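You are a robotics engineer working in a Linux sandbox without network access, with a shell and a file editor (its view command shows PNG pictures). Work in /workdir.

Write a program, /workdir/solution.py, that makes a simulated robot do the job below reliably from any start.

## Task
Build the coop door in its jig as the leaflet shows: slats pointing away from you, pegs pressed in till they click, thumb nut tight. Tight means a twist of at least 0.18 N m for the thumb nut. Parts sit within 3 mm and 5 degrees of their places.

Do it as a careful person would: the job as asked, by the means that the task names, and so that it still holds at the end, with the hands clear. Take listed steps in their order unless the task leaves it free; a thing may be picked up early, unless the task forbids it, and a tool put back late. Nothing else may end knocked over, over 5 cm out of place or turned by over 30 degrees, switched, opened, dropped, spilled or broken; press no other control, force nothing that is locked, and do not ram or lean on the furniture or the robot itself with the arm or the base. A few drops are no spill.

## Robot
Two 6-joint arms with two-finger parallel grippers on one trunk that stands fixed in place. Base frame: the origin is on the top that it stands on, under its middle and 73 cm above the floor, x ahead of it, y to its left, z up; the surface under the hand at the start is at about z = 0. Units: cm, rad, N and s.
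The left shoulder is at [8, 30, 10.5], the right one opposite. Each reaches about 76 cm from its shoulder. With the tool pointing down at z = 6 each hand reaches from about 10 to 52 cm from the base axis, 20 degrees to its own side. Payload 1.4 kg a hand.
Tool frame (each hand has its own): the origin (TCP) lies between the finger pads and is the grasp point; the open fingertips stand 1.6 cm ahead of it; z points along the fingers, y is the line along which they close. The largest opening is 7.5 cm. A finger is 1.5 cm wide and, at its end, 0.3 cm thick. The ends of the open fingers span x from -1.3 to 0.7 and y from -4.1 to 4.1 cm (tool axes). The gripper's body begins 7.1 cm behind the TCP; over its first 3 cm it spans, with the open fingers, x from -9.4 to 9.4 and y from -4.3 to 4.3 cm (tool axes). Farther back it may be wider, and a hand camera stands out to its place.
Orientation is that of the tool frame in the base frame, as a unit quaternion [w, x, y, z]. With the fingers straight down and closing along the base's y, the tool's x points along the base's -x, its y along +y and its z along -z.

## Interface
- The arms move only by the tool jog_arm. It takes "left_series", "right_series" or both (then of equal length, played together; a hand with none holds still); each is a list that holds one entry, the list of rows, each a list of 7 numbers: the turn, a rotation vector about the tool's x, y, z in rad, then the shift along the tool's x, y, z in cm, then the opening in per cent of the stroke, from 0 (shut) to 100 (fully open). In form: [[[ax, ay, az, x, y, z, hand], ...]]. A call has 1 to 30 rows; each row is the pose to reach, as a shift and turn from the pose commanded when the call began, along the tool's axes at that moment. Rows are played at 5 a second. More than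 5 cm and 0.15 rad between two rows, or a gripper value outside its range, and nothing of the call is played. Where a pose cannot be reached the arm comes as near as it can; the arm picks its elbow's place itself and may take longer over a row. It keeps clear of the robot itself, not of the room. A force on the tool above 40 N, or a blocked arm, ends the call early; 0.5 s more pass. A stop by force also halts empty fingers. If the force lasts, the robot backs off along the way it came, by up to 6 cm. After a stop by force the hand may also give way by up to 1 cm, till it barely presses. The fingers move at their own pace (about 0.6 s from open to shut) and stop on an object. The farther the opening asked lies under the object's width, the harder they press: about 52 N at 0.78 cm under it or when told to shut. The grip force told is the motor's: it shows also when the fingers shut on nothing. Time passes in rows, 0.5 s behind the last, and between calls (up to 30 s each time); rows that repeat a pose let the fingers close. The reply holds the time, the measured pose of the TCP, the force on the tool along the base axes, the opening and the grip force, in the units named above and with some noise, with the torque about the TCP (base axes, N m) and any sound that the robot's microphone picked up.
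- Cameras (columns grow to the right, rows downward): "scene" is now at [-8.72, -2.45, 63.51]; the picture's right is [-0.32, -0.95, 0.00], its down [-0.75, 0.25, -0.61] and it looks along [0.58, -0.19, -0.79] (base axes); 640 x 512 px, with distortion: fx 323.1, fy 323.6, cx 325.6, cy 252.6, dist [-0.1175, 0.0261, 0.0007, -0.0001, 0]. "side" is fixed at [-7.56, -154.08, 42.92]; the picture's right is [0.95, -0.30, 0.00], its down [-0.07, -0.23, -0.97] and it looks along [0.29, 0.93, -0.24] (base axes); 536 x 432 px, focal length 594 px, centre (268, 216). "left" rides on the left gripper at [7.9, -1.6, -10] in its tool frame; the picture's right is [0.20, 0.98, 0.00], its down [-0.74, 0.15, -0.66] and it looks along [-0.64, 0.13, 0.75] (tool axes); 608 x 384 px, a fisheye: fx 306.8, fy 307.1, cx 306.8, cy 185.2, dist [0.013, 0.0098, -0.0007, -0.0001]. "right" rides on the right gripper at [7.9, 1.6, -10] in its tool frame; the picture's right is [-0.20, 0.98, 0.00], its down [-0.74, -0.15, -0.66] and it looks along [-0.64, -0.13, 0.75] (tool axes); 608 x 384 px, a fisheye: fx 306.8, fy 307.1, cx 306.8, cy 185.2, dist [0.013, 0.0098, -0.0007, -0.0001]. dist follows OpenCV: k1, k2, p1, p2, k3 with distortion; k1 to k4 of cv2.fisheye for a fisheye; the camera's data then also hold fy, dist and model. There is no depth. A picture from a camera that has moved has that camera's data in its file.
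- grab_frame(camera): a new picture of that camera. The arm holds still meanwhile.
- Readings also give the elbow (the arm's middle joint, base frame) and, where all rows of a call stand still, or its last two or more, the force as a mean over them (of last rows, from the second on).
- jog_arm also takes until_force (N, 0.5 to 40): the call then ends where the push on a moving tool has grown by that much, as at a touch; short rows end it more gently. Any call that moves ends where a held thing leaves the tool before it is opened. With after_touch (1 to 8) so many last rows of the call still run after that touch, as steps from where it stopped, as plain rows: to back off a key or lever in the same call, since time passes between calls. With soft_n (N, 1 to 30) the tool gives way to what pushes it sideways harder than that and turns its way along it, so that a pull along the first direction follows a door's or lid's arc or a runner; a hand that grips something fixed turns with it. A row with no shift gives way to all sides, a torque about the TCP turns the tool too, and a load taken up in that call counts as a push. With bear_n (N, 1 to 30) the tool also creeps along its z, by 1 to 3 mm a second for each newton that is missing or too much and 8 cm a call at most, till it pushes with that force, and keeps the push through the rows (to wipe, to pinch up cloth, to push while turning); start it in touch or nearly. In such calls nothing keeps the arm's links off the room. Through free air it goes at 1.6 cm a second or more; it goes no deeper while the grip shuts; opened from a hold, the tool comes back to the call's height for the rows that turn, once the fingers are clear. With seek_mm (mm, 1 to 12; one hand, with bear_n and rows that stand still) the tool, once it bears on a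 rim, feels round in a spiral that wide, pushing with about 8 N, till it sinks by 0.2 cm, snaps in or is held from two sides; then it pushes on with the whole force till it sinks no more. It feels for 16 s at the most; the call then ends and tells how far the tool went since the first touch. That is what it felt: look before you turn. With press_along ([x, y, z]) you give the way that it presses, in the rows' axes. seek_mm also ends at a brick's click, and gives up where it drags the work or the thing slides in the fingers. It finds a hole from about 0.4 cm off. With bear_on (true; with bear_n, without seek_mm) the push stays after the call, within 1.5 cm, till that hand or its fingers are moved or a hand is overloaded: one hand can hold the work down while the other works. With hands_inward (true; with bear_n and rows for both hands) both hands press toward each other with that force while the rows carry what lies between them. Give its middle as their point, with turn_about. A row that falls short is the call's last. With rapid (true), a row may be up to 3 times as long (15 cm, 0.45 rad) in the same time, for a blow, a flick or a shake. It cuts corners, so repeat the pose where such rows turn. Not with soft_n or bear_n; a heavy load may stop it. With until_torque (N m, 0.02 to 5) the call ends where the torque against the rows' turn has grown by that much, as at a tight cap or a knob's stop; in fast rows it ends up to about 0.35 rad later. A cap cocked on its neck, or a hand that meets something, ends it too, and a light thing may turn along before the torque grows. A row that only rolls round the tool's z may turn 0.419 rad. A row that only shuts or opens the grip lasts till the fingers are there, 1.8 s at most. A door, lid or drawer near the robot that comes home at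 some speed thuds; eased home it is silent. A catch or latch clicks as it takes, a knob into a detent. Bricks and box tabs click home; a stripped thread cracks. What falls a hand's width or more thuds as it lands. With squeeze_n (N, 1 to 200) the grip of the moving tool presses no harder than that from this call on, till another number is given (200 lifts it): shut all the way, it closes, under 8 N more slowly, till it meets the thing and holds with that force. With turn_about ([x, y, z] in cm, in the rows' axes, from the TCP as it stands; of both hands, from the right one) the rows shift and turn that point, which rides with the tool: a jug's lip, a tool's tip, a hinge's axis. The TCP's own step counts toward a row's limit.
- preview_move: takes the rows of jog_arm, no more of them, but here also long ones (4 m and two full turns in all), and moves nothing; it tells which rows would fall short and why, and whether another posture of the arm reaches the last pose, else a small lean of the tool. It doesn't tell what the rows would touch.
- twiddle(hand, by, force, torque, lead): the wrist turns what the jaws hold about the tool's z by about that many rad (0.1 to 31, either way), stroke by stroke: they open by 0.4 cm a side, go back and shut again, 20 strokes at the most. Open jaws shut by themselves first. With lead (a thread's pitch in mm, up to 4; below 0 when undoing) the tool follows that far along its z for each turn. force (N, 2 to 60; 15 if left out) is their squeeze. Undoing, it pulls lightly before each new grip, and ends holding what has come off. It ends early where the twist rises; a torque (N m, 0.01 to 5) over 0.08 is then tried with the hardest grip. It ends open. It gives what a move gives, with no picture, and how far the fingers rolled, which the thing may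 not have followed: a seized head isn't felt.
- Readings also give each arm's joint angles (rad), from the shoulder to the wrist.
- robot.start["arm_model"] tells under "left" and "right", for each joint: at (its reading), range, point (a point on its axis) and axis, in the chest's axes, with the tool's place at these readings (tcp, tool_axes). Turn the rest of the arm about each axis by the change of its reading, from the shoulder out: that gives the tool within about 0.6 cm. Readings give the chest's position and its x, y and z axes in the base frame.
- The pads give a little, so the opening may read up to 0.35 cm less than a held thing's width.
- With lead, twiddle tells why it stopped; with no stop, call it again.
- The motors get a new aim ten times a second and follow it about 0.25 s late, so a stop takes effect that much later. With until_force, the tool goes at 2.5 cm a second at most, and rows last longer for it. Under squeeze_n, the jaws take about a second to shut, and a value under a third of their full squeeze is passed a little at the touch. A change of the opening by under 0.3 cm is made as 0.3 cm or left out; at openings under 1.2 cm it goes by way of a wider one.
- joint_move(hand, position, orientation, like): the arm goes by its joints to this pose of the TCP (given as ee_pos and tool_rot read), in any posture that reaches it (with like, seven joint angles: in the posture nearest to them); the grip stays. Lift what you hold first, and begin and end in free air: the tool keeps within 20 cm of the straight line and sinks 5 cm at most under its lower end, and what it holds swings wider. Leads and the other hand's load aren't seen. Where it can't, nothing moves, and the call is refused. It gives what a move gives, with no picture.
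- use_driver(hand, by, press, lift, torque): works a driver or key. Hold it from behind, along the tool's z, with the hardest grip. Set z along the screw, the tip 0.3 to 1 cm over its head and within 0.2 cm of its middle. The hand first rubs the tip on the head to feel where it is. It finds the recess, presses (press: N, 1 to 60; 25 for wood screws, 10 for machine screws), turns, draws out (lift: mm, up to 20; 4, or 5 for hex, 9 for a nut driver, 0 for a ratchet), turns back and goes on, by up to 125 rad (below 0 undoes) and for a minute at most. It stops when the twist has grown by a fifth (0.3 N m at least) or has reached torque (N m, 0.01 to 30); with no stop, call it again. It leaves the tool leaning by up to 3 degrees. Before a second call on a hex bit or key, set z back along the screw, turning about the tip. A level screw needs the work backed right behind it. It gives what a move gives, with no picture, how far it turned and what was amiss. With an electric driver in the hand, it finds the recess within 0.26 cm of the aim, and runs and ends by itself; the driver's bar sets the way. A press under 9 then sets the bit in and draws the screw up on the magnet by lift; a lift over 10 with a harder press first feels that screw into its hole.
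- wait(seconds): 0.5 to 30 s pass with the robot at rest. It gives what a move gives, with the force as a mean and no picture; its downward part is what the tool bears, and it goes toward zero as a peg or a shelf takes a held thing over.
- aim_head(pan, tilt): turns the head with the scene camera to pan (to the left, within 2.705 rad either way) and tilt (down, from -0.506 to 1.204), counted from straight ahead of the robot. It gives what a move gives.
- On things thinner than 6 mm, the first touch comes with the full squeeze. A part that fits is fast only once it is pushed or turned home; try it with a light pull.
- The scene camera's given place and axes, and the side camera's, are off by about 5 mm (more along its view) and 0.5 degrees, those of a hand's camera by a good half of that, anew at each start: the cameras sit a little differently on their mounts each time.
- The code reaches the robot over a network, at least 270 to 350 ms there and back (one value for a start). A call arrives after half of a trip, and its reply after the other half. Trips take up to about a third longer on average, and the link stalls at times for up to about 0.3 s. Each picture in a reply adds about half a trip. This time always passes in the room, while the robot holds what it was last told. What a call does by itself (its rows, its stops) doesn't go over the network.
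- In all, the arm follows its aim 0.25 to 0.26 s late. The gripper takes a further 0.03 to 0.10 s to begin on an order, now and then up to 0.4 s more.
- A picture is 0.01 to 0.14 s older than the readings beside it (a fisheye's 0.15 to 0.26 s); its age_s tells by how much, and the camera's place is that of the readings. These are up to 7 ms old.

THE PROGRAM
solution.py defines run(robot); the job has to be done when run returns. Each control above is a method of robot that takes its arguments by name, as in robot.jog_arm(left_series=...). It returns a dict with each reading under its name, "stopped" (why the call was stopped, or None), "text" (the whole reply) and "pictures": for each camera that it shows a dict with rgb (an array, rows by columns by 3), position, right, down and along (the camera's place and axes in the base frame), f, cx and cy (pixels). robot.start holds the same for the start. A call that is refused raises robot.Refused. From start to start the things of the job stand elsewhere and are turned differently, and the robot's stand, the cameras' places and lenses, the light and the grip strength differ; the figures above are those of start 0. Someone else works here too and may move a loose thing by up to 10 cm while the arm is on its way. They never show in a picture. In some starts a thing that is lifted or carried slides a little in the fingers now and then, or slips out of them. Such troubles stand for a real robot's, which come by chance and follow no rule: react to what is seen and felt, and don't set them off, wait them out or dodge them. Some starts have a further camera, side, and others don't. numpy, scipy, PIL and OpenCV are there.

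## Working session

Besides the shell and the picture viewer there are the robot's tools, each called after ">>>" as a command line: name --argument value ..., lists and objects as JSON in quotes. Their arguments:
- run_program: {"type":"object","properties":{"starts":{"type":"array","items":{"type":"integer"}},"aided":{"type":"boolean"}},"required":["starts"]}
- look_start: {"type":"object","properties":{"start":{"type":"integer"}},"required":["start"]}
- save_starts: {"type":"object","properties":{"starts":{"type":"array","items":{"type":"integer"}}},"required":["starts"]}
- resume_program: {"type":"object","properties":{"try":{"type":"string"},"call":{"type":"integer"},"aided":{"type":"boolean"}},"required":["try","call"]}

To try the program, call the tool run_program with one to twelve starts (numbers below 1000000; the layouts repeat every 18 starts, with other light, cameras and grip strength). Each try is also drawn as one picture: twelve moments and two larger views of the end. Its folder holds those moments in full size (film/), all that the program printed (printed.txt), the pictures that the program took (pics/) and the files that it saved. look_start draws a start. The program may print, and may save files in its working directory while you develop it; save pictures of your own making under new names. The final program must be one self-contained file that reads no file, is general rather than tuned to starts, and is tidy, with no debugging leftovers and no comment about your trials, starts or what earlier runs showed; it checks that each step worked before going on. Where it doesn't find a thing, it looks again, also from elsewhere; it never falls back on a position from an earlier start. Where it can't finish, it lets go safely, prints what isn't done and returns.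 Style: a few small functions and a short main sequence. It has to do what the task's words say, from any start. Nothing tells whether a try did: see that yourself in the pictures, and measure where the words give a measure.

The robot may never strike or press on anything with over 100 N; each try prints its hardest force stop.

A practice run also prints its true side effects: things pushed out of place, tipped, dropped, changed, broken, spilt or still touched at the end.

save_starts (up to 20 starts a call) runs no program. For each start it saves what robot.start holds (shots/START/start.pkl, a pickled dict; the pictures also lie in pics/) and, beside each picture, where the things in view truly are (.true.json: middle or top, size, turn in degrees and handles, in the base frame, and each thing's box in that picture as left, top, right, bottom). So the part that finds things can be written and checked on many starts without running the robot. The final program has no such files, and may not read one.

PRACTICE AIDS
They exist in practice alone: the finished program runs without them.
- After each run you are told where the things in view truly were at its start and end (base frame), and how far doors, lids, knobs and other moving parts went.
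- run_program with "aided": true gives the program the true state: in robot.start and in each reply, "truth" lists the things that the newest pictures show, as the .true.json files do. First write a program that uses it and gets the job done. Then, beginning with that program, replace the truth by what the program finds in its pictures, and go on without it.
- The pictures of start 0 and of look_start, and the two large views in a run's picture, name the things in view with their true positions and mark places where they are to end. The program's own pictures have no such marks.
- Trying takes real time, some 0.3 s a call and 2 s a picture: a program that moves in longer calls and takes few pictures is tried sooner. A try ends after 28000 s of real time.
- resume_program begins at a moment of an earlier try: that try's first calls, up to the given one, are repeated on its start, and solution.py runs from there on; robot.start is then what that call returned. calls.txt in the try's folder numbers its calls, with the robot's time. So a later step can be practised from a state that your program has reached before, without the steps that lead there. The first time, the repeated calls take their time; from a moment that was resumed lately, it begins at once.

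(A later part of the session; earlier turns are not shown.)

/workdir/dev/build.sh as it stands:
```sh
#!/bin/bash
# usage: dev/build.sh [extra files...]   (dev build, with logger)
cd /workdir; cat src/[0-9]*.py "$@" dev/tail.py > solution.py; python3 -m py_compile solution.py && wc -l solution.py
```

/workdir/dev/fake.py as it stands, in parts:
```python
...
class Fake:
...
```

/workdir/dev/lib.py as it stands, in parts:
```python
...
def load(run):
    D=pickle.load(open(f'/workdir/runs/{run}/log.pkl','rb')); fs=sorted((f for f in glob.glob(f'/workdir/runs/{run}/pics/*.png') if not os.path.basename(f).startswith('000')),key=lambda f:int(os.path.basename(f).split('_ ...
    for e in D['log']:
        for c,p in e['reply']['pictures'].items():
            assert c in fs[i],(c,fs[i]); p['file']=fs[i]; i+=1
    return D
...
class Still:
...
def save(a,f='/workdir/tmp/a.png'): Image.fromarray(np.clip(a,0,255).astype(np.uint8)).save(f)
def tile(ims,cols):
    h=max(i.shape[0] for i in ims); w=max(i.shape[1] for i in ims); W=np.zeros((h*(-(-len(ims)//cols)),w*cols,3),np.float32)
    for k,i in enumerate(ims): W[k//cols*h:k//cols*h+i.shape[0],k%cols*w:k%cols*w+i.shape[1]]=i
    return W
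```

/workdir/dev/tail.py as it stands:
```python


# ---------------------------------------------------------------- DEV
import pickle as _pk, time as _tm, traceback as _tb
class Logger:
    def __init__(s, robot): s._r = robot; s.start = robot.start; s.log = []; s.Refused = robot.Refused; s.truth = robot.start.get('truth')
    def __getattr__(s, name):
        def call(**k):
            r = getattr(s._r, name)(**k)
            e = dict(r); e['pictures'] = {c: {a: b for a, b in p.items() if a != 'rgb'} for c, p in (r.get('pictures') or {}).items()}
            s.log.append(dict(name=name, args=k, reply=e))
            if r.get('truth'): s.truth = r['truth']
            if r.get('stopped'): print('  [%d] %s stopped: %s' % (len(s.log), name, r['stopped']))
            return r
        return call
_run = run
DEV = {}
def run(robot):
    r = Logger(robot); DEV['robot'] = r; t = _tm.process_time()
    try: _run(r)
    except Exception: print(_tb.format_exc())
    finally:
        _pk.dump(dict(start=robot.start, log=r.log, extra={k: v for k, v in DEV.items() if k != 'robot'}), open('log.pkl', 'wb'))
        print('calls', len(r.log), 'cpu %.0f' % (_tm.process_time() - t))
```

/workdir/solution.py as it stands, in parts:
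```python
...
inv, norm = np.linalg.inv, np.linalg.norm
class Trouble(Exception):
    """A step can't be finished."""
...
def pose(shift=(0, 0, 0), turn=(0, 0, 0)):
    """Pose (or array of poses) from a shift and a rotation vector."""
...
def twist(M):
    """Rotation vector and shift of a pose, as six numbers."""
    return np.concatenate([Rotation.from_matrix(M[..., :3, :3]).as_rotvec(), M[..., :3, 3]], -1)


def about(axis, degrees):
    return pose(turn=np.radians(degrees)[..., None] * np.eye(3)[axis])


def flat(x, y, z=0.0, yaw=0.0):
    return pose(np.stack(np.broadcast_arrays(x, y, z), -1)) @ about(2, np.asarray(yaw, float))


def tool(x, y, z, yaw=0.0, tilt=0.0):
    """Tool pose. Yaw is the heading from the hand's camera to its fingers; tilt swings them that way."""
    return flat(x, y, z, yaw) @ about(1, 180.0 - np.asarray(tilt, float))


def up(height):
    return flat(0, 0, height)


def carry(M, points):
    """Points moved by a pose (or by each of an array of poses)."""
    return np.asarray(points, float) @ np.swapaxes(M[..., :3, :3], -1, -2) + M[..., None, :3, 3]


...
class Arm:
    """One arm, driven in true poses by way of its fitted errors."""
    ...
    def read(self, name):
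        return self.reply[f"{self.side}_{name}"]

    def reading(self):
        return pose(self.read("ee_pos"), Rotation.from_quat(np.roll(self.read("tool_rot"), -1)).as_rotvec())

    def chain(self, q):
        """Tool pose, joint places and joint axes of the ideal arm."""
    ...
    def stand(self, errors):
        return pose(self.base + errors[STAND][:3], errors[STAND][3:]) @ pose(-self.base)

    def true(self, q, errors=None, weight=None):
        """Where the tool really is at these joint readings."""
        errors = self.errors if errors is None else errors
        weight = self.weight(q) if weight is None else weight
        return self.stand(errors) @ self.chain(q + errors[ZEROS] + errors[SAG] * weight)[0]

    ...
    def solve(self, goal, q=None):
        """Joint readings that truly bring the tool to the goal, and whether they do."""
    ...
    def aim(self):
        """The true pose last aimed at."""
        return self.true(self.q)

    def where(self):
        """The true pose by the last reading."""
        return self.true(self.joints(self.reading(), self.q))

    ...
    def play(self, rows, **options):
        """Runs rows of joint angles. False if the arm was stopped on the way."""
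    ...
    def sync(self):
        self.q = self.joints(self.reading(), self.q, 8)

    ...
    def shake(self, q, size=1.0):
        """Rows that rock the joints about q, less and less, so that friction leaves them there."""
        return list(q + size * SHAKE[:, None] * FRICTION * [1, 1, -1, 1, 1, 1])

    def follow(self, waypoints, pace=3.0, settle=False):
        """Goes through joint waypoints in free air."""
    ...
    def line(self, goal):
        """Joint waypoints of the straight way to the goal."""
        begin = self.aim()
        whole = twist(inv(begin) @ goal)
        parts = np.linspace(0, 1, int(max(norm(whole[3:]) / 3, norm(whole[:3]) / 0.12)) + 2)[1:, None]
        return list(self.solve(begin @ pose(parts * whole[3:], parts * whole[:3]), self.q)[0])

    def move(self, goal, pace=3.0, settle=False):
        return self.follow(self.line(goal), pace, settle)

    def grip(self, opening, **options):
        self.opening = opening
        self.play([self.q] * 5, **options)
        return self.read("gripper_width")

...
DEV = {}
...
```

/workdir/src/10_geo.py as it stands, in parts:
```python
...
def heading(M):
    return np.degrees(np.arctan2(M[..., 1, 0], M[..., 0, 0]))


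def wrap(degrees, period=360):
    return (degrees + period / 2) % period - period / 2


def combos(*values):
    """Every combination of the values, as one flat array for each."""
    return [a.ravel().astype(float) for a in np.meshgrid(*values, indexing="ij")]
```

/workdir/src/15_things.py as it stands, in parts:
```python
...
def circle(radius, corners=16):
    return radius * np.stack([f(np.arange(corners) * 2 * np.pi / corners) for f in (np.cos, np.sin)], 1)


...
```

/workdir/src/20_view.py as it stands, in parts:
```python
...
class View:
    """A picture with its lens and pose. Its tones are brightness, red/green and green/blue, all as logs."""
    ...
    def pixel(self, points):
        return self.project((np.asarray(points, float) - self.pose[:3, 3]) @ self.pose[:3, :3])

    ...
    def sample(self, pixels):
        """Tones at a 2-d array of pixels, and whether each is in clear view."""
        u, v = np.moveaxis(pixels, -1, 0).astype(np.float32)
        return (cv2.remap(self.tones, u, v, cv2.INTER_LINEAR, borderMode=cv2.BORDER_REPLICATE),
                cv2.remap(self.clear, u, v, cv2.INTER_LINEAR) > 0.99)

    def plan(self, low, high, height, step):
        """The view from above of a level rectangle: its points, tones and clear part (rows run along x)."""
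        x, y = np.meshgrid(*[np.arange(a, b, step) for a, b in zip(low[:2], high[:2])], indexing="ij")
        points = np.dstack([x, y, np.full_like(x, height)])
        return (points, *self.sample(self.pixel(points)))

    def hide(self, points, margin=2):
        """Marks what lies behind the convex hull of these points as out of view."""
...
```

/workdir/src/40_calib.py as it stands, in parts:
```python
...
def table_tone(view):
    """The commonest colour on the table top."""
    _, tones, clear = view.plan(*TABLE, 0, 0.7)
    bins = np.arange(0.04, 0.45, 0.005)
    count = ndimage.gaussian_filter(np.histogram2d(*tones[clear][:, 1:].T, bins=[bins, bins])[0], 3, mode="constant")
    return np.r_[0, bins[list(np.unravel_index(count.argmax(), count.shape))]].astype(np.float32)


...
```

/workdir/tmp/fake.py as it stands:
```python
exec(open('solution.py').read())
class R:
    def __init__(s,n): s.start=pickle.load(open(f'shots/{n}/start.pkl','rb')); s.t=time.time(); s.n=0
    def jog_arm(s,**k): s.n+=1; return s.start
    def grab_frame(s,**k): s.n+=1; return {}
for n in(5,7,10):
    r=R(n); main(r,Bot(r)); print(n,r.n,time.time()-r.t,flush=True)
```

View /workdir/runs/009_start2/film.png

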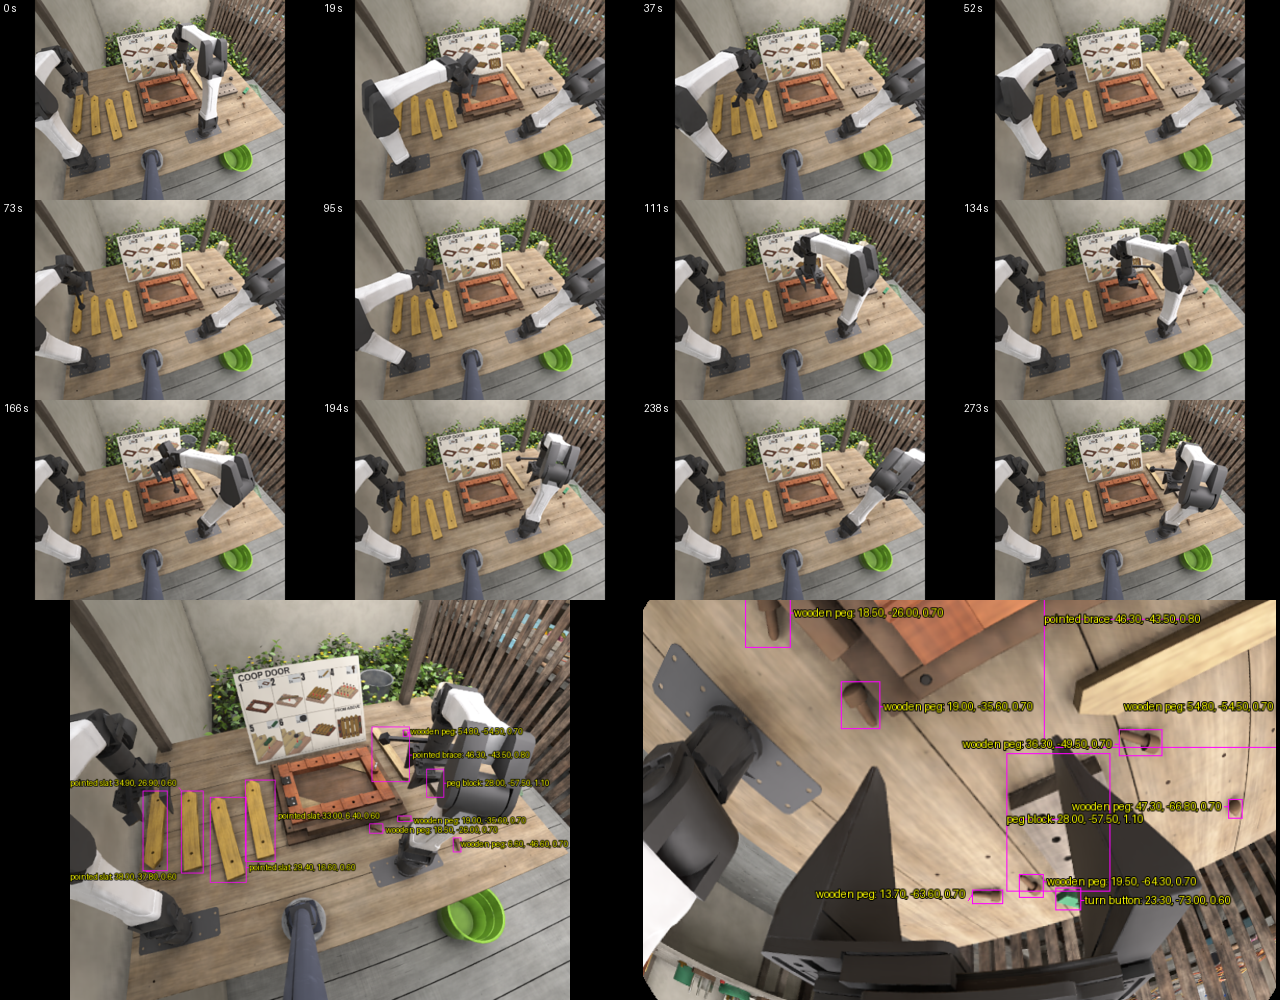

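```bash
cd /workdir && cat > src/25_hand.py <<'E'
# ---------------------------------------------------------------- the hand's shape, in the tool frame

# Cuts through a finger: z, and there its ends along x and its thickness.
FINGER = np.array([[1.6, -0.3, 0.7, 0.25], [0.8, -0.95, 0.7, 0.35], [0, -1.5, 0.7, 0.47], [-1.3, -2.4, 0.7, 0.72],
                   [-2.4, -3.6, 0.7, 1.15], [-3.5, -5.5, 0.7, 1.6], [-4.3, -7.3, 0.7, 1.9], [-5.2, -9.4, 0.7, 2.3],
                   [-7, -9.4, 0.7, 2.4]])
PAD = np.array([0.15, 0, 1.12])      # the middle of the pads' ends
# Balls (middle, radius) round the gripper's body and its camera's stalk.
BODY = np.array([[0, 0, -10, 4], [0, 0, -15, 3.6], [-5, 0, -9, 3], [5.5, 0, -10.7, 1.8]])


def finger_points(opening, across=2):
    """Points on both fingers, by finger and cut."""
    return np.array([[[[x, side * (opening / 2 + y), z] for x in np.linspace(back, front, across) for y in (0, thick)]
                      for z, back, front, thick in FINGER] for side in (-1, 1)])


def hide_hand(view, hand, opening):
    for finger in finger_points(opening):
        for cuts in (finger[:4], finger[3:]):
            view.hide(carry(hand, cuts.reshape(-1, 3)))
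    view.clear[int(0.8 * len(view.clear)):] = 0


def pinch(x, y, z, yaw=0.0, tilt=0.0):
    """The tool pose that has the pads' ends at this point."""
    return tool(x, y, z, yaw, tilt) @ pose(-PAD)


E
cat > src/60_plan.py <<'E'
# ---------------------------------------------------------------- planning

def gaps(points, solids):
    """Each point's distance from the nearest solid (a pose, and points whose bounding box it fills)."""
    least, spread = np.full(points.shape[:-1], 6.0), points.reshape(-1, 3)
    low, high = spread.min(0) - 6, spread.max(0) + 6
    for M, corners in solids:
        if (carry(M, corners).min(0) < high).all() and (carry(M, corners).max(0) > low).all():
            out = np.abs(carry(inv(M), points) - (corners.min(0) + corners.max(0)) / 2) - np.ptp(corners, axis=0) / 2
            least = np.minimum(least, norm(np.maximum(out, 0), axis=-1) + np.minimum(out.max(-1), 0))
    return least


def skin(kind):
    """Points along the edges of a kind's bounding box."""
    corners = box(*np.transpose([kind.points.min(0), kind.points.max(0)]))
    return np.concatenate(np.linspace(corners[:4], corners[4:], int(kind.length / 1.2) + 2))


def clearance(arm, q, opening, solids, cargo=np.zeros((0, 3)), tips_free=0.0):
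    """The least room round the arm, its hand and its cargo (points in the tool frame) at each set of joint angles.

    The lowest 'tips_free' cm of room over the table are not asked of the fingers and the cargo.
    """
    near = np.r_[finger_points(opening, 3).reshape(-1, 3), cargo]
    balls = np.r_[np.c_[near, np.zeros(len(near))], BODY, [[*arm.mount[:3, 3] + [0.6, 0, -0.7], 1.9]]]
    places = carry(arm.stand(arm.errors), arm.chain(q)[1])
    links = np.stack([places[:, 4], places[:, 3], 0.7 * places[:, 3] + 0.3 * places[:, 2]], 1)
    points = np.concatenate([carry(arm.true(q), balls[:, :3]), links], 1)
    floor = points[..., 2] + np.r_[np.full(len(near), tips_free), np.zeros(points.shape[1] - len(near))]
    return (np.minimum(gaps(points, solids), floor) - np.r_[balls[:, 3], 3.8, 3.8, 3.2]).min(1)


def leeway(arm, q):
    """How far the nearest joint is from the end of its range, in degrees."""
    return np.degrees(np.minimum(q - arm.limits[0], arm.limits[1] - q).min(-1))


def route(arm, goal, solids, cargo):
    """Joint waypoints to the goal: straight there if that is clear, else over the top or drawn in."""
    begin, (end, reached) = arm.aim(), arm.solve(goal)
    if not reached:
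        raise Trouble("a pose is out of reach")
    routes = [[end]]
    for height in (9, 12, 16):
        tops = [arm.solve(up(max(height - M[2, 3], 0)) @ M, q)[0] for M, q in ((begin, arm.q), (goal, end))]
        drawn = [np.r_[q[0], 0.1, 1.65, 1.2, q[4:]] for q in tops]
        routes += [[*tops, end], [tops[0], *drawn, tops[1], end]]
    ends = clearance(arm, np.array([arm.q, end]), arm.opening, solids, cargo)
    worst = []
    for waypoints in routes:
        rows = np.array(arm.rows(waypoints, 1.2))
        places = arm.true(rows)[:, :3, 3]
        wanted = np.min([room - 0.2 + 0.15 * norm(places - M[:3, 3], axis=1) for room, M in zip(ends, (begin, goal))], 0)
        worst.append((clearance(arm, rows, arm.opening, solids, cargo) - np.minimum(wanted, 1.6)).min())
        if worst[-1] > 0:
            break
    return routes[int(np.argmax(worst))]


E
cat > dev/x_common.py <<'E'
# ---- experiment helpers (resumed from a survey run)
import pickle, types
np.set_printoptions(suppress=True, linewidth=200, precision=2)
def resume(robot, run):
    D = pickle.load(open(f'/workdir/runs/{run}/log.pkl', 'rb')); cal = pickle.load(open('/workdir/tmp/cal3.pkl', 'rb'))
    now = [e['reply'] for e in D['log'] if 'right_ee_pos' in e['reply']][-1]
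    if 'right_ee_pos' in robot.start: now = robot.start
    arms = []
    for side in ('right', 'left'):
        a = Arm(types.SimpleNamespace(start=D['start']), side); a.robot = robot; a.errors = cal[run, side][0]; a.reply = now
        a.q = a.solve(a.reading())[0]; a.sync(); arms.append(a)
    T = []
    for e in D['log']:
        t = e['reply'].get('truth')
        if t and len(t) > len(T): T = t
    return arms + [T]
OFFS = {'slat': 90, 'turn button': 90}
def tposes(T, kind): return [flat(*t['centre'][:2], 0, t['yaw'] + OFFS.get(kind.name, 0)) for t in T if t['name'].endswith(kind.name)]
FRAME = flat(37, -19)
def tsolids(T, but=None):
    S = [(FRAME, b) for b in JIG] + [(flat(52, -18) @ about(1, 25.), box((0, 2), (-30, 30), (0, 30))), (flat(0, 0), box((-5.5, 5.5), (-5.5, 5.5), (0, 60)))]
    for k in KINDS:
        S += [(M, p) for M in tposes(T, k) if but is None or norm(M[:2, 3] - but[:2, 3]) > 1.5 for p in k.pieces]
    return S
def go(a, goal, S, cargo=np.zeros((0, 3)), settle=True): return a.follow(route(a, goal, S, cargo), settle=settle)
def near(name, p):
    c = [t for t in DEV['robot'].truth if t['name'].endswith(name)]
    if not c: return None
    t = min(c, key=lambda t: norm(np.array(t['centre'][:2]) - p[:2])); return t['centre'], t['yaw'], t['tilt']
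def state(a, tag, G):
    W = a.where(); print('%-14s' % tag, 'off', (W - G)[:3, 3], 'turn', np.degrees(twist(inv(G) @ W)[:3]), 'F', a.read('wrist_force'), 'w', a.read('gripper_width'), a.read('grasp_force'),
                         [l for l in a.reply['text'].split('\n') if not l.startswith(('left', 'right', 't:', 'chest', 'head'))])

E
cat > dev/e2.py <<'E'
def run(robot):
    R, L, T = resume(robot, '009_start2'); S = tsolids(T)
    R.grip(0)
    for x, y, yaw, tilt in [(30,-42,-25,0),(30,-42,-25,20),(30,-42,-25,42),(30,-42,60,42),(30,-42,-110,0),(44,-60,-40,0),(44,-60,-40,42),(14,-55,-70,0),(14,-55,-70,42),(14,-55,-70,-25)]:
        G = tool(x, y, 0, yaw, tilt); G = up(-carry(G, finger_points(0).reshape(-1, 3))[:, 2].min()) @ G
        q, ok = R.solve(G); c = clearance(R, q[None], 0, S, tips_free=2)
        print(x, y, yaw, tilt, ok, c)
        if not ok or c < 0.3: continue
        go(R, up(1.5) @ G, S); state(R, 'hover', up(1.5) @ G)
        for d in (0.4, 0.9):
            rows = R.rows(R.line(up(-d) @ G), 0.5); R.play(rows + R.shake(rows[-1], 0.7)); state(R, 'press %.1f' % d, G)
        R.move(up(3) @ G, settle=True)
E
dev/build.sh dev/x_common.py dev/e2.py; cat > dev/fake2.py <<'E'
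import sys; exec(open('/workdir/dev/fake.py').read().split("if __name__")[0])
import os; S={}; exec(open('/workdir/solution.py').read(),S); os.chdir('/workdir/tmp')
r=Fake(2,S); D=pickle.load(open(f'/workdir/runs/{sys.argv[1]}/log.pkl','rb')); r.state=dict(D['log'][-2]['reply']); r.start=dict(r.start,**{k:v for k,v in r.state.items() if k!='pictures'}); r.start['truth']=D['start']['truth']
for h in r.M: r.M[h]=S['Arm'](r,h).reading()
t=time.time(); S['run'](r); print('rows',r.rows,'time',time.time()-t)
E
timeout 200 python3 dev/fake2.py 009_start2 | cut -c1-150 | grep -v press
```

```text
773 solution.py
30 -42 -25 0 True [0.67]
hover          off [ 0. -0. -0.] turn [ 0. -0. -0.] F [-0.7, 0.7, 0.0] w 7.51 0.0 []
30 -42 -25 20 True [1.]
hover          off [ 0. -0. -0.] turn [ 0. -0. -0.] F [-0.7, 0.7, 0.0] w 7.51 0.0 []
30 -42 -25 42 True [0.38]
hover          off [ 0. -0. -0.] turn [ 0. -0. -0.] F [-0.7, 0.7, 0.0] w 7.51 0.0 []
30 -42 60 42 True [0.78]
hover          off [-0. -0. -0.] turn [0. 0. 0.] F [-0.7, 0.7, 0.0] w 7.51 0.0 []
30 -42 -110 0 True [1.76]
hover          off [ 0. -0. -0.] turn [-0. -0. -0.] F [-0.7, 0.7, 0.0] w 7.51 0.0 []
44 -60 -40 0 False [1.01]
44 -60 -40 42 True [0.87]
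hover          off [-0.  0.  0.] turn [-0.  0.  0.] F [-0.7, 0.7, 0.0] w 7.51 0.0 []
14 -55 -70 0 True [2.]
hover          off [-0. -0. -0.] turn [ 0. -0. -0.] F [-0.7, 0.7, 0.0] w 7.51 0.0 []
14 -55 -70 42 True [2.]
hover          off [-0.  0. -0.] turn [0. 0. 0.] F [-0.7, 0.7, 0.0] w 7.51 0.0 []
14 -55 -70 -25 True [0.59]
hover          off [-0. -0. -0.] turn [ 0. -0. -0.] F [-0.7, 0.7, 0.0] w 7.51 0.0 []
calls 42 cpu 1
rows 847 time 0.8507063388824463
```

>>> resume_program --try "009_start2" --call 86 --aided true

```text
start 2: the program ran to its end; ended at 473 s after 42 calls; force stops 2, the hardest at 57 N; side effects: none; picture: runs/010_start2/film.png
truly, at the start (base frame, cm): pointed brace middle [46.3, -43.5, 0.8], turned 2.0 degrees; pointed slat middle [33.0, 6.4, 0.6], turned -88.0 degrees; pointed slat middle [29.4, 16.6, 0.6], turned -82.0 degrees; pointed slat middle [38.0, 37.8, 0.6], turned 91.0 degrees; pointed slat middle [34.9, 26.9, 0.6], turned -86.0 degrees; turn button middle [23.3, -73.0, 0.6], turned -154.0 degrees; wooden peg middle [54.8, -54.5, 0.7], turned -14.0 degrees; wooden peg middle [19.0, -35.6, 0.7], turned -105.0 degrees; wooden peg middle [13.7, -63.6, 0.7], turned 152.0 degrees; wooden peg middle [19.5, -64.3, 0.7], turned 101.0 degrees; wooden peg middle [47.3, -66.8, 0.7], turned -73.0 degrees; wooden peg middle [18.5, -26.0, 0.7], turned -134.0 degrees; wooden peg middle [6.6, -46.6, 0.7], turned 166.0 degrees; wooden peg middle [36.3, -49.5, 0.7], turned 138.0 degrees; thumb nut middle [36.4, -69.2, 0.8], turned -76.0 degrees; door frame middle [37.0, -19.0, 4.3], turned -90.0 degrees
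truly, at the end (base frame, cm): pointed brace middle [46.3, -43.5, 0.8], turned 2.0 degrees; pointed slat middle [33.0, 6.4, 0.6], turned -88.0 degrees; pointed slat middle [29.4, 16.6, 0.6], turned -82.0 degrees; pointed slat middle [38.0, 37.8, 0.6], turned 91.0 degrees; pointed slat middle [34.9, 26.9, 0.6], turned -86.0 degrees; turn button middle [23.3, -73.0, 0.6], turned -154.0 degrees; wooden peg middle [54.8, -54.5, 0.7], turned -14.0 degrees; wooden peg middle [19.0, -35.6, 0.7], turned -105.0 degrees; wooden peg middle [13.7, -63.6, 0.7], turned 152.0 degrees; wooden peg middle [19.5, -64.3, 0.7], turned 101.0 degrees; wooden peg middle [47.3, -66.8, 0.7], turned -73.0 degrees; wooden peg middle [18.5, -26.0, 0.7], turned -134.0 degrees; wooden peg middle [6.6, -46.6, 0.7], turned 166.0 degrees; wooden peg middle [36.3, -49.5, 0.7], turned 138.0 degrees; thumb nut middle [36.4, -69.2, 0.8], turned -76.0 degrees; peg block middle [28.0, -57.5, 1.1], turned -90.0 degrees
ver          off [ 0.06 -0.03  0.08] turn [-0.19 -0.09 -0.12] F [-3.8, 3.1, -1.2] w 0.0 0.0 ['stops so far: 1, the hardest at 49 N']
press 0.4      off [-0.15  0.19 -0.16] turn [ 0.42  0.45 -0.54] F [0.8, -1.7, 9.7] w 0.0 0.1 ['stops so far: 1, the hardest at 49 N']
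press 0.9      off [-0.21  0.23 -0.29] turn [ 0.35  0.96 -0.29] F [-0.9, -3.1, 22.2] w 0.0 0.0 ['stops so far: 1, the hardest at 49 N']
44 -60 -40 0 False [1.01]
44 -60 -40 42 True [0.87]
hover          off [-0.13  0.13 -0.19] turn [-0.01  0.34 -0.08] F [3.7, -2.5, 0.4] w 0.0 0.0 ['stops so far: 1, the hardest at 49 N']
press 0.4      off [-0.05  0.06 -0.08] turn [0.14 0.19 0.14] F [-1.8, 0.5, 7.9] w 0.0 0.1 ['stops so far: 1, the hardest at 49 N']
press 0.9      off [-0.08  0.07 -0.2 ] turn [0.14 0.28 0.02] F [-6.6, 6.2, 15.1] w 0.0 0.1 ['stops so far: 1, the hardest at 49 N']
14 -55 -70 0 True [2.]
hover          off [-0.07  0.05  0.01] turn [ 0.1  -0.08 -0.02] F [0.4, -0.5, -0.1] w 0.0 0.1 ['stops so far: 1, the hardest at 49 N']
press 0.4      off [-0.03  0.15 -0.13] turn [0.23 0.09 0.14] F [0.3, -1.4, 7.4] w 0.0 0.1 ['stops so far: 1, the hardest at 49 N']
press 0.9      off [-0.06  0.17 -0.21] turn [0.14 0.16 0.14] F [-0.1, -1.5, 17.7] w 0.0 0.0 ['stops so far: 1, the hardest at 49 N']
14 -55 -70 42 True [2.]
hover          off [-0.01 -0.01 -0.02] turn [ 0.07 -0.02 -0.14] F [0.4, -1.2, -0.2] w 0.0 0.0 ['stops so far: 1, the hardest at 49 N']
press 0.4      off [-0.11  0.43 -0.39] turn [-0.14  1.06 -0.02] F [-6.4, 14.0, 18.9] w 0.0 0.0 ['stops so far: 1, the hardest at 49 N']
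  [37] jog_arm stopped: stopped in row 3 (right hand): the force on the tool passed its limit at 57 N (the readings are from after the stop); the commanded pose is now the measured one
press 0.9      off [-0.09  0.39 -0.23] turn [-0.02  0.54  0.09] F [-3.3, 10.8, 14.9] w 0.0 0.0 ['stops so far: 2, the hardest at 57 N', 'stopped in row 3 (right hand): the force on the tool passed its limit at 57 N (the readings are from after the stop); the commanded pose is now the measured one']
14 -55 -70 -25 True [0.59]
hover          off [ 0.03 -0.    0.09] turn [ 0.12 -0.06 -0.19] F [-1.6, 4.5, -0.6] w 0.0 0.1 ['stops so far: 2, the hardest at 57 N']
press 0.4      off [-0.05  0.2   0.01] turn [-0.01  0.6  -0.1 ] F [1.4, -3.4, 7.7] w 0.0 0.1 ['stops so far: 2, the hardest at 57 N']
press 0.9      off [-0.09  0.22 -0.07] turn [-0.05  0.78 -0.04] F [1.8, -5.6, 15.3] w 0.0 0.0 ['stops so far: 2, the hardest at 57 N']
calls 42 cpu 1
```

```bash
cd /workdir && cut -c1-135 runs/010_start2/printed.txt | head -32
```

```text
30 -42 -25 0 True [0.67]
hover          off [-0.07  0.03 -0.07] turn [-0.08  0.17 -0.02] F [-0.4, -0.1, 0.2] w 0.0 42.5 []
press 0.4      off [-0.12  0.06 -0.14] turn [0.06 0.25 0.09] F [3.9, -1.6, 7.6] w 0.0 42.3 []
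press 0.9      off [-0.16  0.09 -0.23] turn [-0.08  0.17  0.09] F [3.1, -1.4, 19.0] w 0.0 42.4 []
30 -42 -25 20 True [1.]
hover          off [-0.09  0.1   0.01] turn [ 0.22  0.19 -0.11] F [3.9, -2.2, 0.1] w 0.0 42.4 []
press 0.4      off [-0.22  0.11 -0.16] turn [-0.3   0.34  0.09] F [0.2, -0.2, 12.1] w 0.0 42.7 []
press 0.9      off [-0.29  0.16 -0.41] turn [-0.36  0.61  0.07] F [-5.4, 1.5, 24.4] w 0.0 42.6 []
30 -42 -25 42 True [0.38]
hover          off [-0.12 -0.05  0.07] turn [ 0.18 -0.21 -0.18] F [3.6, -1.5, 0.9] w 0.0 41.8 []
press 0.4      off [-0.25  0.2  -0.43] turn [-0.02  1.23  0.  ] F [-11.6, 3.7, 18.9] w 0.0 42.2 []
  [13] jog_arm stopped: stopped in row 3 (right hand): the force on the tool passed its limit at 49 N (the readings are from after the 
press 0.9      off [-0.14  0.07 -0.2 ] turn [ 0.28  0.53 -0.05] F [-9.8, 3.7, 12.2] w 0.1 4.8 ['stops so far: 1, the hardest at 49 N', 
30 -42 60 42 True [0.78]
hover          off [-0.16 -0.07 -0.08] turn [-0.08  0.19 -0.05] F [-0.2, -0.4, 0.3] w 0.0 0.0 ['stops so far: 1, the hardest at 49 N']
press 0.4      off [-0.07  0.07 -0.16] turn [ 0.05 -0.41  0.49] F [-0.6, -6.3, 6.4] w 0.0 0.0 ['stops so far: 1, the hardest at 49 N']
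press 0.9      off [-0.07  0.07 -0.24] turn [ 0.19 -1.14  0.96] F [-2.1, -5.1, 16.6] w 0.0 0.0 ['stops so far: 1, the hardest at 49 N']
30 -42 -110 0 True [1.76]
hover          off [ 0.06 -0.03  0.08] turn [-0.19 -0.09 -0.12] F [-3.8, 3.1, -1.2] w 0.0 0.0 ['stops so far: 1, the hardest at 49 N']
press 0.4      off [-0.15  0.19 -0.16] turn [ 0.42  0.45 -0.54] F [0.8, -1.7, 9.7] w 0.0 0.1 ['stops so far: 1, the hardest at 49 N']
press 0.9      off [-0.21  0.23 -0.29] turn [ 0.35  0.96 -0.29] F [-0.9, -3.1, 22.2] w 0.0 0.0 ['stops so far: 1, the hardest at 49 N']
44 -60 -40 0 False [1.01]
44 -60 -40 42 True [0.87]
hover          off [-0.13  0.13 -0.19] turn [-0.01  0.34 -0.08] F [3.7, -2.5, 0.4] w 0.0 0.0 ['stops so far: 1, the hardest at 49 N']
press 0.4      off [-0.05  0.06 -0.08] turn [0.14 0.19 0.14] F [-1.8, 0.5, 7.9] w 0.0 0.1 ['stops so far: 1, the hardest at 49 N']
press 0.9      off [-0.08  0.07 -0.2 ] turn [0.14 0.28 0.02] F [-6.6, 6.2, 15.1] w 0.0 0.1 ['stops so far: 1, the hardest at 49 N']
14 -55 -70 0 True [2.]
hover          off [-0.07  0.05  0.01] turn [ 0.1  -0.08 -0.02] F [0.4, -0.5, -0.1] w 0.0 0.1 ['stops so far: 1, the hardest at 49 N']
press 0.4      off [-0.03  0.15 -0.13] turn [0.23 0.09 0.14] F [0.3, -1.4, 7.4] w 0.0 0.1 ['stops so far: 1, the hardest at 49 N']
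press 0.9      off [-0.06  0.17 -0.21] turn [0.14 0.16 0.14] F [-0.1, -1.5, 17.7] w 0.0 0.0 ['stops so far: 1, the hardest at 49 N']
14 -55 -70 42 True [2.]
hover          off [-0.01 -0.01 -0.02] turn [ 0.07 -0.02 -0.14] F [0.4, -1.2, -0.2] w 0.0 0.0 ['stops so far: 1, the hardest at 49 N']
```

```bash
cd /workdir
python3 - <<'E'
import re
s=open('/workdir/src/60_plan.py').read()
s+='''def rate(arm, tools, opening, solids):
    """How good each tool pose is to work at: room round it (1 cm counts in full) and joint range. Below 0 is unfit."""
    q, reached = arm.solve(tools)
    above, also = arm.solve(up(HOVER) @ tools, q)
    score, good = np.full(len(tools), -9.0), reached & also
    if good.any():
        room = clearance(arm, q[good], opening, solids, tips_free=0.9)
        room = np.minimum(room, clearance(arm, (q + above)[good] / 2, opening, solids))
        score[good] = np.minimum(room, 1) * (0.5 + np.clip(np.minimum(leeway(arm, q), leeway(arm, above))[good], 0, 20) / 40)
    return score


def grips(places, height, yaws, tilts):
    """Tool poses, in a thing's axes, for every mix of places along it, yaws and tilts."""
    x, yaw, tilt = combos(places, yaws, tilts)
    return pinch(x, 0, height, yaw, tilt)


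HOVER = 3.5
HEAD = carry(PEG_LYING, [[0, 0, 3.2]])[0]
# The grips with which each kind is built in, best first, and those that only serve to lay it down elsewhere.
WORK_GRIPS = {BRACE: grips(0, 0.9, [0, 180], [15, 25, 5]), SLAT: grips(-4, 0.8, 0, [15, 8, 22]),
              PEG: grips(HEAD[0], HEAD[2], 0, 42), NUT: grips(0, 1.05, np.arange(22.5, 360, 45), 0),
              BUTTON: grips(1.7, 0.8, 0, [10, 0, 20])}
SPARE_GRIPS = {BRACE: grips([0, -3, 3, -6, 6], 0.95, [0, 180], [0, 20, 35]),
               SLAT: grips([0, -3, 3, -6, 6], 0.85, [0, 180], [0, 20, 35]),
               PEG: grips(HEAD[0], HEAD[2], [0, 180, 20, -20, 160, -160, 40, -40, 140, -140], [0, 15, -20, 30, 44]),
               NUT: grips(0, 0.95, np.arange(22.5, 360, 45), [0, 20, 35, 44]),
               BUTTON: grips([0, -2, 2], 0.85, [0, 180], [0, 20, -20, 35, 44])}


def jaws(kind):
    """The opening with which a kind is approached."""
    return kind.width + 1.3


def best_grip(arm, kind, M, solids):
    """The best work grip on a thing at M, and its score."""
    tools = np.concatenate([M @ about(2, turn) @ WORK_GRIPS[kind] for turn in [0.0, 180.0][:1 + (kind is BUTTON)]])
    score = rate(arm, tools, jaws(kind), solids) - 0.03 * np.arange(len(tools)) / len(tools)
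    return tools[score.argmax()], score.max()


def free_spots(arm, kind, solids):
    """Free places on the table where the arm could take such a thing with a work grip, and their scores."""
    bearing, radius, turn = combos(np.arange(-100, 91, 5), np.arange(22, 46, 3), np.arange(-90, 91, 30 if kind.length < 9 else 15))
    spots = flat(*(arm.base[:2, None] + radius * [np.cos(np.radians(bearing)), np.sin(np.radians(bearing))]), 0, bearing + turn)
    points = carry(spots, skin(kind))
    room = np.minimum(gaps(points, solids).min(1), np.minimum(points[..., :2] - TABLE[0] - 3, TABLE[1] - 3 - points[..., :2]).min((1, 2)))
    spots, room = spots[room > 1], room[room > 1]
    keep = np.argsort(-np.minimum(room, 3) + np.random.default_rng(0).random(len(room)))[:400]
    return spots[keep], np.minimum(room[keep] / 2.5, rate(arm, spots[keep] @ WORK_GRIPS[kind][0], jaws(kind), solids))


def plan_relay(arms, kind, M, solids):
    """An arm, a grip, a free spot for the thing at M from which the first arm can use it, and the plan's score."""
    spots, worth = free_spots(arms[0], kind, solids)
    spots, worth = spots[worth > 0.15], worth[worth > 0.15]
    best, spare = (None, None, None, -9), SPARE_GRIPS[kind]
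    askew = np.abs(wrap(heading(spare), 180)) / 150 * (kind is PEG)
    awkward = askew + norm(spare[:, :2, 3] - (HEAD[:2] if kind is PEG else 0), axis=1) / 30 + (1 + spare[:, 2, 2]) / 2
    for arm in arms if len(spots) else []:
        taking = rate(arm, M @ spare, jaws(kind), solids)
        for i in np.argsort(awkward - taking)[:8]:
            if taking[i] - awkward[i] > best[3]:
                score = np.minimum(np.minimum(rate(arm, spots @ spare[i], jaws(kind), solids), worth), taking[i])
                score += 0.2 * (worth - 1) - awkward[i] - norm(spots[:, :2, 3] - M[:2, 3], axis=1) / 300
                best = max(best, (arm, M @ spare[i], spots[score.argmax()], score.max()), key=lambda plan: plan[3])
    return best


'''
open('/workdir/src/60_plan.py','w').write(s)
E
cat > tmp/p1.py <<'E'
exec(open('/workdir/dev/lib.py').read()); DEV={}
exec(open('/workdir/dev/x_common.py').read())
import json
def alltruth(n):
    T=[]
    for c in('scene','side','left','right'):
        f=f'shots/{n}/pics/000_{c}.true.json'
        if os.path.exists(f):
            for t in json.load(open(f))['things']:
                if not any(t['name']==u['name'] and t['centre']==u['centre'] for u in T): T.append(t)
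    return T
if __name__=='__main__':
  for n in map(int,sys.argv[1:]):
    st=pickle.load(open(f'shots/{n}/start.pkl','rb')); R,L=Arm(Still(st),'right'),Arm(Still(st),'left'); T=alltruth(n); t0=time.time(); out=[]
    for kind in (BRACE,SLAT,PEG,BUTTON,NUT):
        todo=tposes(T,kind)
        while todo:
            def solids(M): return tsolids(T,M)
            sc=[best_grip(R,kind,M,solids(M))[1] for M in todo]; i=int(np.argmax(sc)); 
            if sc[i]>0.2: out.append('%s d%.1f'%(kind.name[:2],sc[i]))
            else:
                if kind is SLAT: i=int(np.argmin([M[1,3] for M in todo]))
                else: i=int(np.argmin([norm(M[:2,3]-R.base[:2]) for M in todo]))
                M=todo[i]; a,G,spot,s=plan_relay([R,L] if kind is SLAT else [R],kind,M,solids(M))
                out.append('%s R%.1f'%(kind.name[:2],s)+('' if s>0.05 else '[%.0f %.0f %.0f]'%(*M[:2,3],heading(M))))
            M=todo.pop(i); T=[t for t in T if norm(np.array(t['centre'][:2])-M[:2,3])>.01]
    print(n,'%.0fs'%(time.time()-t0),' | '.join(out),flush=True)
E
export OMP_NUM_THREADS=1; (timeout 550 python3 tmp/p1.py 0 1 2 3 4 5 6 7 8 > tmp/o1.txt 2>&1 &  timeout 550 python3 tmp/p1.py 9 10 11 12 13 14 15 16 17 > tmp/o2.txt 2>&1; wait); cat tmp/o1.txt tmp/o2.txt
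```

```text
0 6s br d1.0 | sl d1.0 | sl d0.8 | sl R0.9 | sl R0.9 | pe d1.0 | pe d1.0 | pe d1.0 | pe d0.4 | pe R0.9 | pe R-0.6[28 -39 -8] | pe R0.9 | pe R1.0 | tu d1.0 | th R0.9
1 5s br d1.0 | sl d1.0 | sl d1.0 | sl R0.9 | sl R0.9 | pe d1.0 | pe d1.0 | pe d0.9 | pe d0.2 | pe R0.7 | pe R0.2 | pe R-1.2[56 -46 159] | pe R0.3 | tu d1.0 | th d1.0
2 8s br d1.0 | sl d1.0 | sl d0.9 | sl R0.9 | sl R0.9 | pe d1.0 | pe d1.0 | pe R-0.3[18 -26 -134] | pe R-0.5[19 -36 -105] | pe R1.0 | pe R0.9 | pe R0.8 | pe R0.8 | tu d1.0 | th R0.9
3 7s br d1.0 | sl d1.0 | sl d0.8 | sl R1.0 | sl R0.9 | pe d0.8 | pe R-0.5[20 -29 83] | pe R-0.4[19 -35 -116] | pe R0.9 | pe R0.8 | pe R0.8 | pe R-1.3[56 -47 -162] | pe R0.6 | tu d1.0 | th d0.5
4 10s br d1.0 | sl R0.9 | sl R0.9 | sl R0.9 | sl R0.9 | pe d1.0 | pe d0.7 | pe R1.0 | pe R0.8 | pe R1.0 | pe R0.8 | pe R1.0 | pe R-4.3[62 -46 128] | tu R0.7 | th R0.9
5 6s br d1.0 | sl d1.0 | sl d0.6 | sl R0.9 | sl R0.9 | pe d1.0 | pe d1.0 | pe d1.0 | pe d0.8 | pe R0.9 | pe R0.8 | pe R0.8 | pe R-1.2[57 -40 64] | tu d1.0 | th R0.9
6 10s br R0.7 | sl d0.3 | sl R1.0 | sl R0.9 | sl R0.9 | pe d0.8 | pe R0.8 | pe R1.0 | pe R-0.6[43 -38 173] | pe R0.8 | pe R0.6 | pe R0.7 | pe R0.6 | tu d1.0 | th d0.8
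7 6s br d1.0 | sl d1.0 | sl d0.6 | sl R0.9 | sl R0.9 | pe d0.9 | pe d0.3 | pe R-0.9[28 -38 -56] | pe R0.9 | pe R0.9 | pe R0.6 | pe R0.9 | pe R0.6 | tu d1.0 | th d0.8
8 8s br d0.8 | sl d0.7 | sl R0.9 | sl R0.9 | sl R0.9 | pe d1.0 | pe d0.5 | pe R0.9 | pe R0.3 | pe R1.0 | pe R0.8 | pe R0.8 | pe R0.7 | tu d1.0 | th d1.0
9 7s br d1.0 | sl d1.0 | sl d1.0 | sl R0.9 | sl R0.9 | pe d1.0 | pe d1.0 | pe R1.0 | pe R1.0 | pe R0.8 | pe R0.8 | pe R0.7 | pe R0.4 | tu R0.8 | th d0.7
10 7s br d1.0 | sl d1.0 | sl d0.9 | sl R0.9 | sl R0.8 | pe R0.9 | pe R0.9 | pe R-0.1[39 -38 159] | pe R1.0 | pe R0.7 | pe R0.9 | pe R1.0 | pe R0.7 | tu d1.0 | th d0.5
11 8s br d1.0 | sl d1.0 | sl d1.0 | sl R0.9 | sl R0.9 | pe d1.0 | pe d0.9 | pe R0.9 | pe R-0.7[42 -39 -7] | pe R0.8 | pe R0.8 | pe R0.8 | pe R0.6 | tu d1.0 | th R0.8
12 7s br d1.0 | sl d1.0 | sl d0.6 | sl R0.9 | sl R0.9 | pe d1.0 | pe d0.7 | pe d0.5 | pe R0.9 | pe R1.0 | pe R-0.3[37 -39 -1] | pe R0.9 | pe R0.6 | tu R0.9 | th R0.8
13 7s br d1.0 | sl d1.0 | sl R0.9 | sl R1.0 | sl R0.9 | pe d1.0 | pe d0.9 | pe d0.6 | pe R1.0 | pe R0.8 | pe R0.7 | pe R0.6 | pe R0.5 | tu R-1.1[62 -51 -5] | th d0.8
14 7s br d1.0 | sl d1.0 | sl d0.9 | sl R0.9 | sl R0.9 | pe d1.0 | pe d0.6 | pe R0.9 | pe R-0.8[27 -64 -92] | pe R0.8 | pe R0.1 | pe R-0.2[55 -51 -30] | pe R0.5 | tu d1.0 | th R0.8
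15 9s br d1.0 | sl d0.5 | sl R1.0 | sl R0.9 | sl R0.9 | pe d1.0 | pe R0.9 | pe R0.2 | pe R1.0 | pe R0.8 | pe R0.8 | pe R0.8 | pe R0.6 | tu d1.0 | th R-0.3[56 -52 -8]
16 6s br d1.0 | sl d1.0 | sl d0.8 | sl R0.9 | sl R0.9 | pe d1.0 | pe d1.0 | pe d0.5 | pe R-0.6[27 -39 -115] | pe R0.9 | pe R0.8 | pe R0.8 | pe R0.6 | tu d1.0 | th d0.7
17 7s br R-0.6[55 -51 -48] | sl d1.0 | sl d0.5 | sl R0.6 | sl R0.9 | pe d1.0 | pe d1.0 | pe d0.8 | pe d1.0 | pe R0.8 | pe R0.9 | pe R0.8 | pe R0.7 | tu R-9.0[55 -70 -134] | th d1.0
```

```bash
cd /workdir && python3 - <<'E'
exec(open('dev/lib.py').read())
OUT=pickle.load(open('tmp/views.pkl','rb')); ims=[]
V,T=OUT['009_start16','right']
for i in (8,10,12,20):
    v=V[i]; im=v.rgb.copy()
    for b in JIG:
        P=carry(flat(37,-19),b)
        for a in range(8):
            for c in range(a):
                if (np.abs(b[a]-b[c])>0).sum()==1:
                    l=np.linspace(P[a],P[c],60); loc=carry(inv(v.pose),l); l=l[loc[:,2]>2]
                    for u,w in v.pixel(l): cv2.circle(im,(int(u),int(w)),0,(0,255,255))
    ims.append(cv2.resize(im,None,fx=1.3,fy=1.3))
save(tile(ims,2))
E
```

```text
(no output)
```

View /workdir/tmp/a.png

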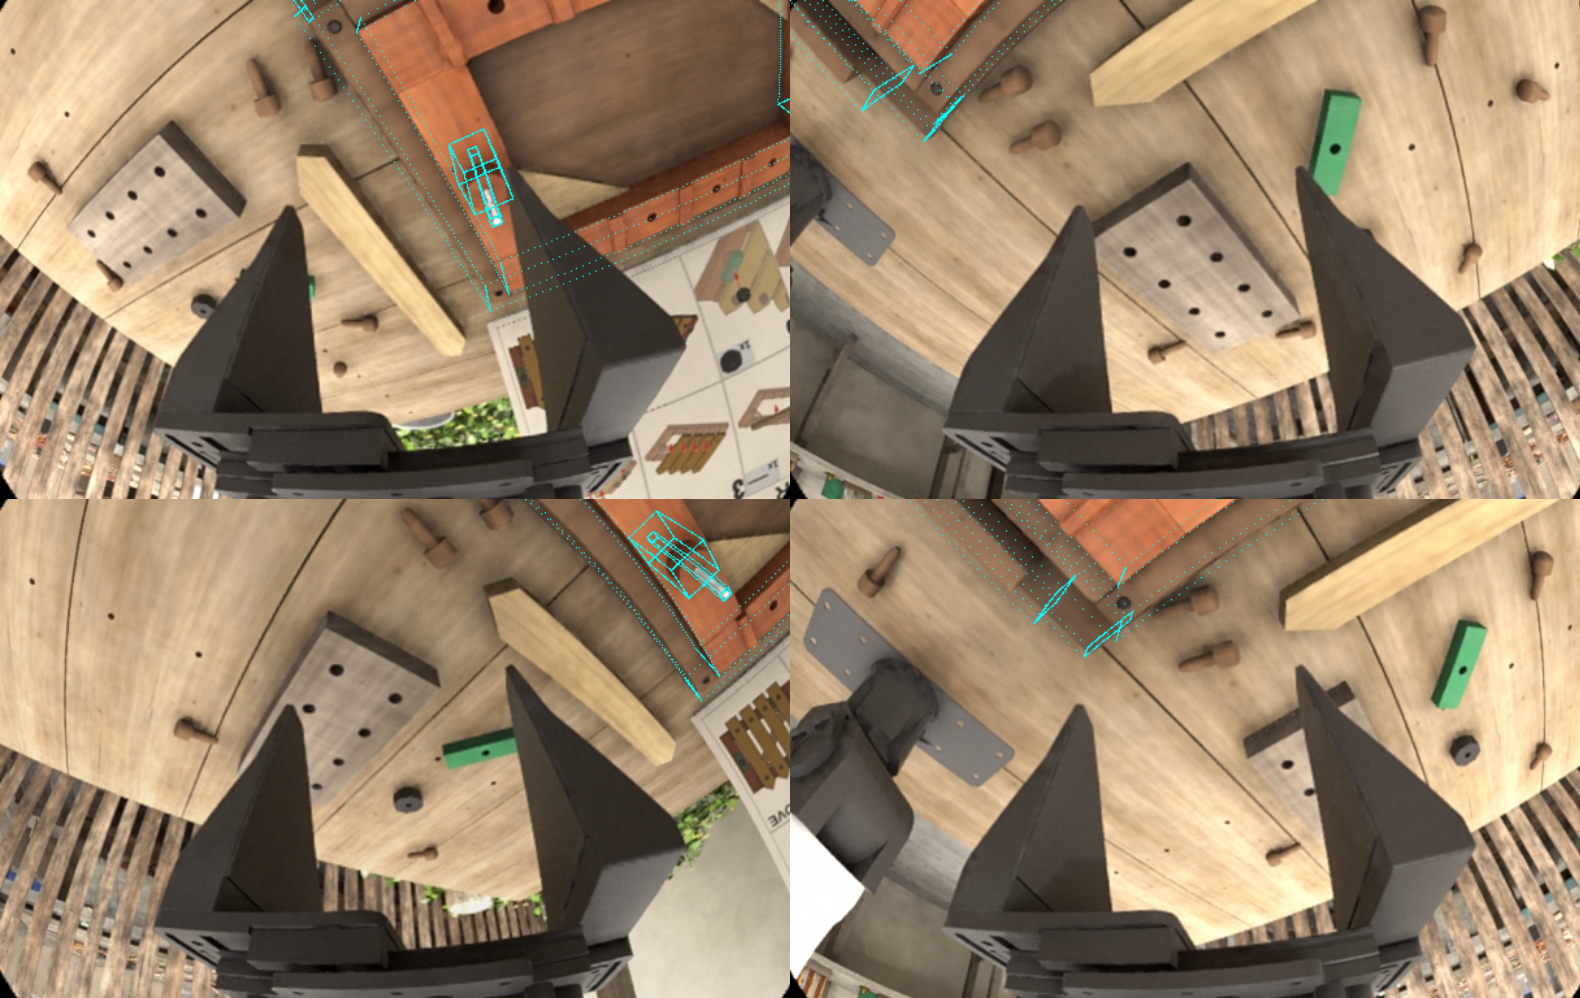

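```bash
cd /workdir && cat > tmp/l1.py <<'E'
exec(open('dev/lib.py').read())
ims=[]
for n in range(18):
    st=pickle.load(open(f'shots/{n}/start.pkl','rb')); v=View(st['pictures']['scene']); v.tones-=table_tone(v)
    h,y=np.mgrid[36:-4:-.25,25:-60:-.25]; P=carry(flat(52.5,0)@about(1,25.),np.dstack([0*h,y,h])); px=v.pixel(P).astype(np.float32)
    im=cv2.remap(v.rgb,px[...,0],px[...,1],1); t,c=v.sample(px); print(n,np.median(t[40:120,150:190].reshape(-1,3),0),np.median(t[10:40,10:30].reshape(-1,3),0),np.median(v.plan([10,-20],[18,0],0,.5)[1].reshape(-1,3),0))
    im[144]=[255,0,0]; im[:,100]=[255,0,0]; ims.append(im)
save(tile(ims,4))
E
python3 tmp/l1.py
```

```text
0 [ 5.12 -0.09 -0.13] [ 4.76 -0.08 -0.09] [ 4.76  0.01 -0.  ]
1 [ 5.28 -0.09 -0.13] [ 4.79 -0.08 -0.08] [ 4.92 -0.01 -0.  ]
2 [ 5.22 -0.09 -0.12] [ 5.07 -0.1  -0.09] [ 4.93 -0.01  0.  ]
3 [ 5.22 -0.1  -0.14] [ 4.93 -0.09 -0.09] [ 4.8   0.   -0.01]
4 [ 5.27 -0.09 -0.12] [ 4.73 -0.08 -0.08] [ 4.96 -0.01 -0.  ]
5 [ 5.   -0.1  -0.13] [ 4.84 -0.09 -0.09] [ 4.7   0.   -0.01]
6 [ 5.45 -0.09 -0.12] [ 5.08 -0.09 -0.09] [ 5.09 -0.01  0.  ]
7 [ 5.21 -0.09 -0.13] [ 4.85 -0.09 -0.09] [ 4.86 -0.   -0.  ]
8 [ 5.11 -0.1  -0.13] [ 4.91 -0.09 -0.09] [ 4.77 -0.   -0.01]
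9 [ 5.38 -0.11 -0.15] [ 5.12 -0.09 -0.11] [ 5.04 -0.01 -0.01]
10 [ 5.14 -0.1  -0.14] [ 4.85 -0.09 -0.09] [ 4.76  0.   -0.01]
11 [ 5.44 -0.1  -0.14] [ 5.18 -0.09 -0.1 ] [ 5.09 -0.01 -0.01]
12 [ 5.19 -0.09 -0.13] [ 4.96 -0.09 -0.09] [ 4.79  0.   -0.01]
13 [ 5.13 -0.1  -0.15] [ 4.89 -0.1  -0.1 ] [ 4.73 -0.   -0.01]
14 [ 5.26 -0.09 -0.13] [ 5.01 -0.09 -0.09] [ 4.9  -0.01 -0.01]
15 [ 5.08 -0.1  -0.14] [ 4.77 -0.09 -0.09] [ 4.68  0.   -0.01]
16 [ 5.36 -0.09 -0.14] [ 5.07 -0.09 -0.1 ] [ 4.97 -0.   -0.  ]
17 [ 5.2  -0.1  -0.14] [ 4.9  -0.09 -0.1 ] [ 4.81 -0.   -0.01]
```

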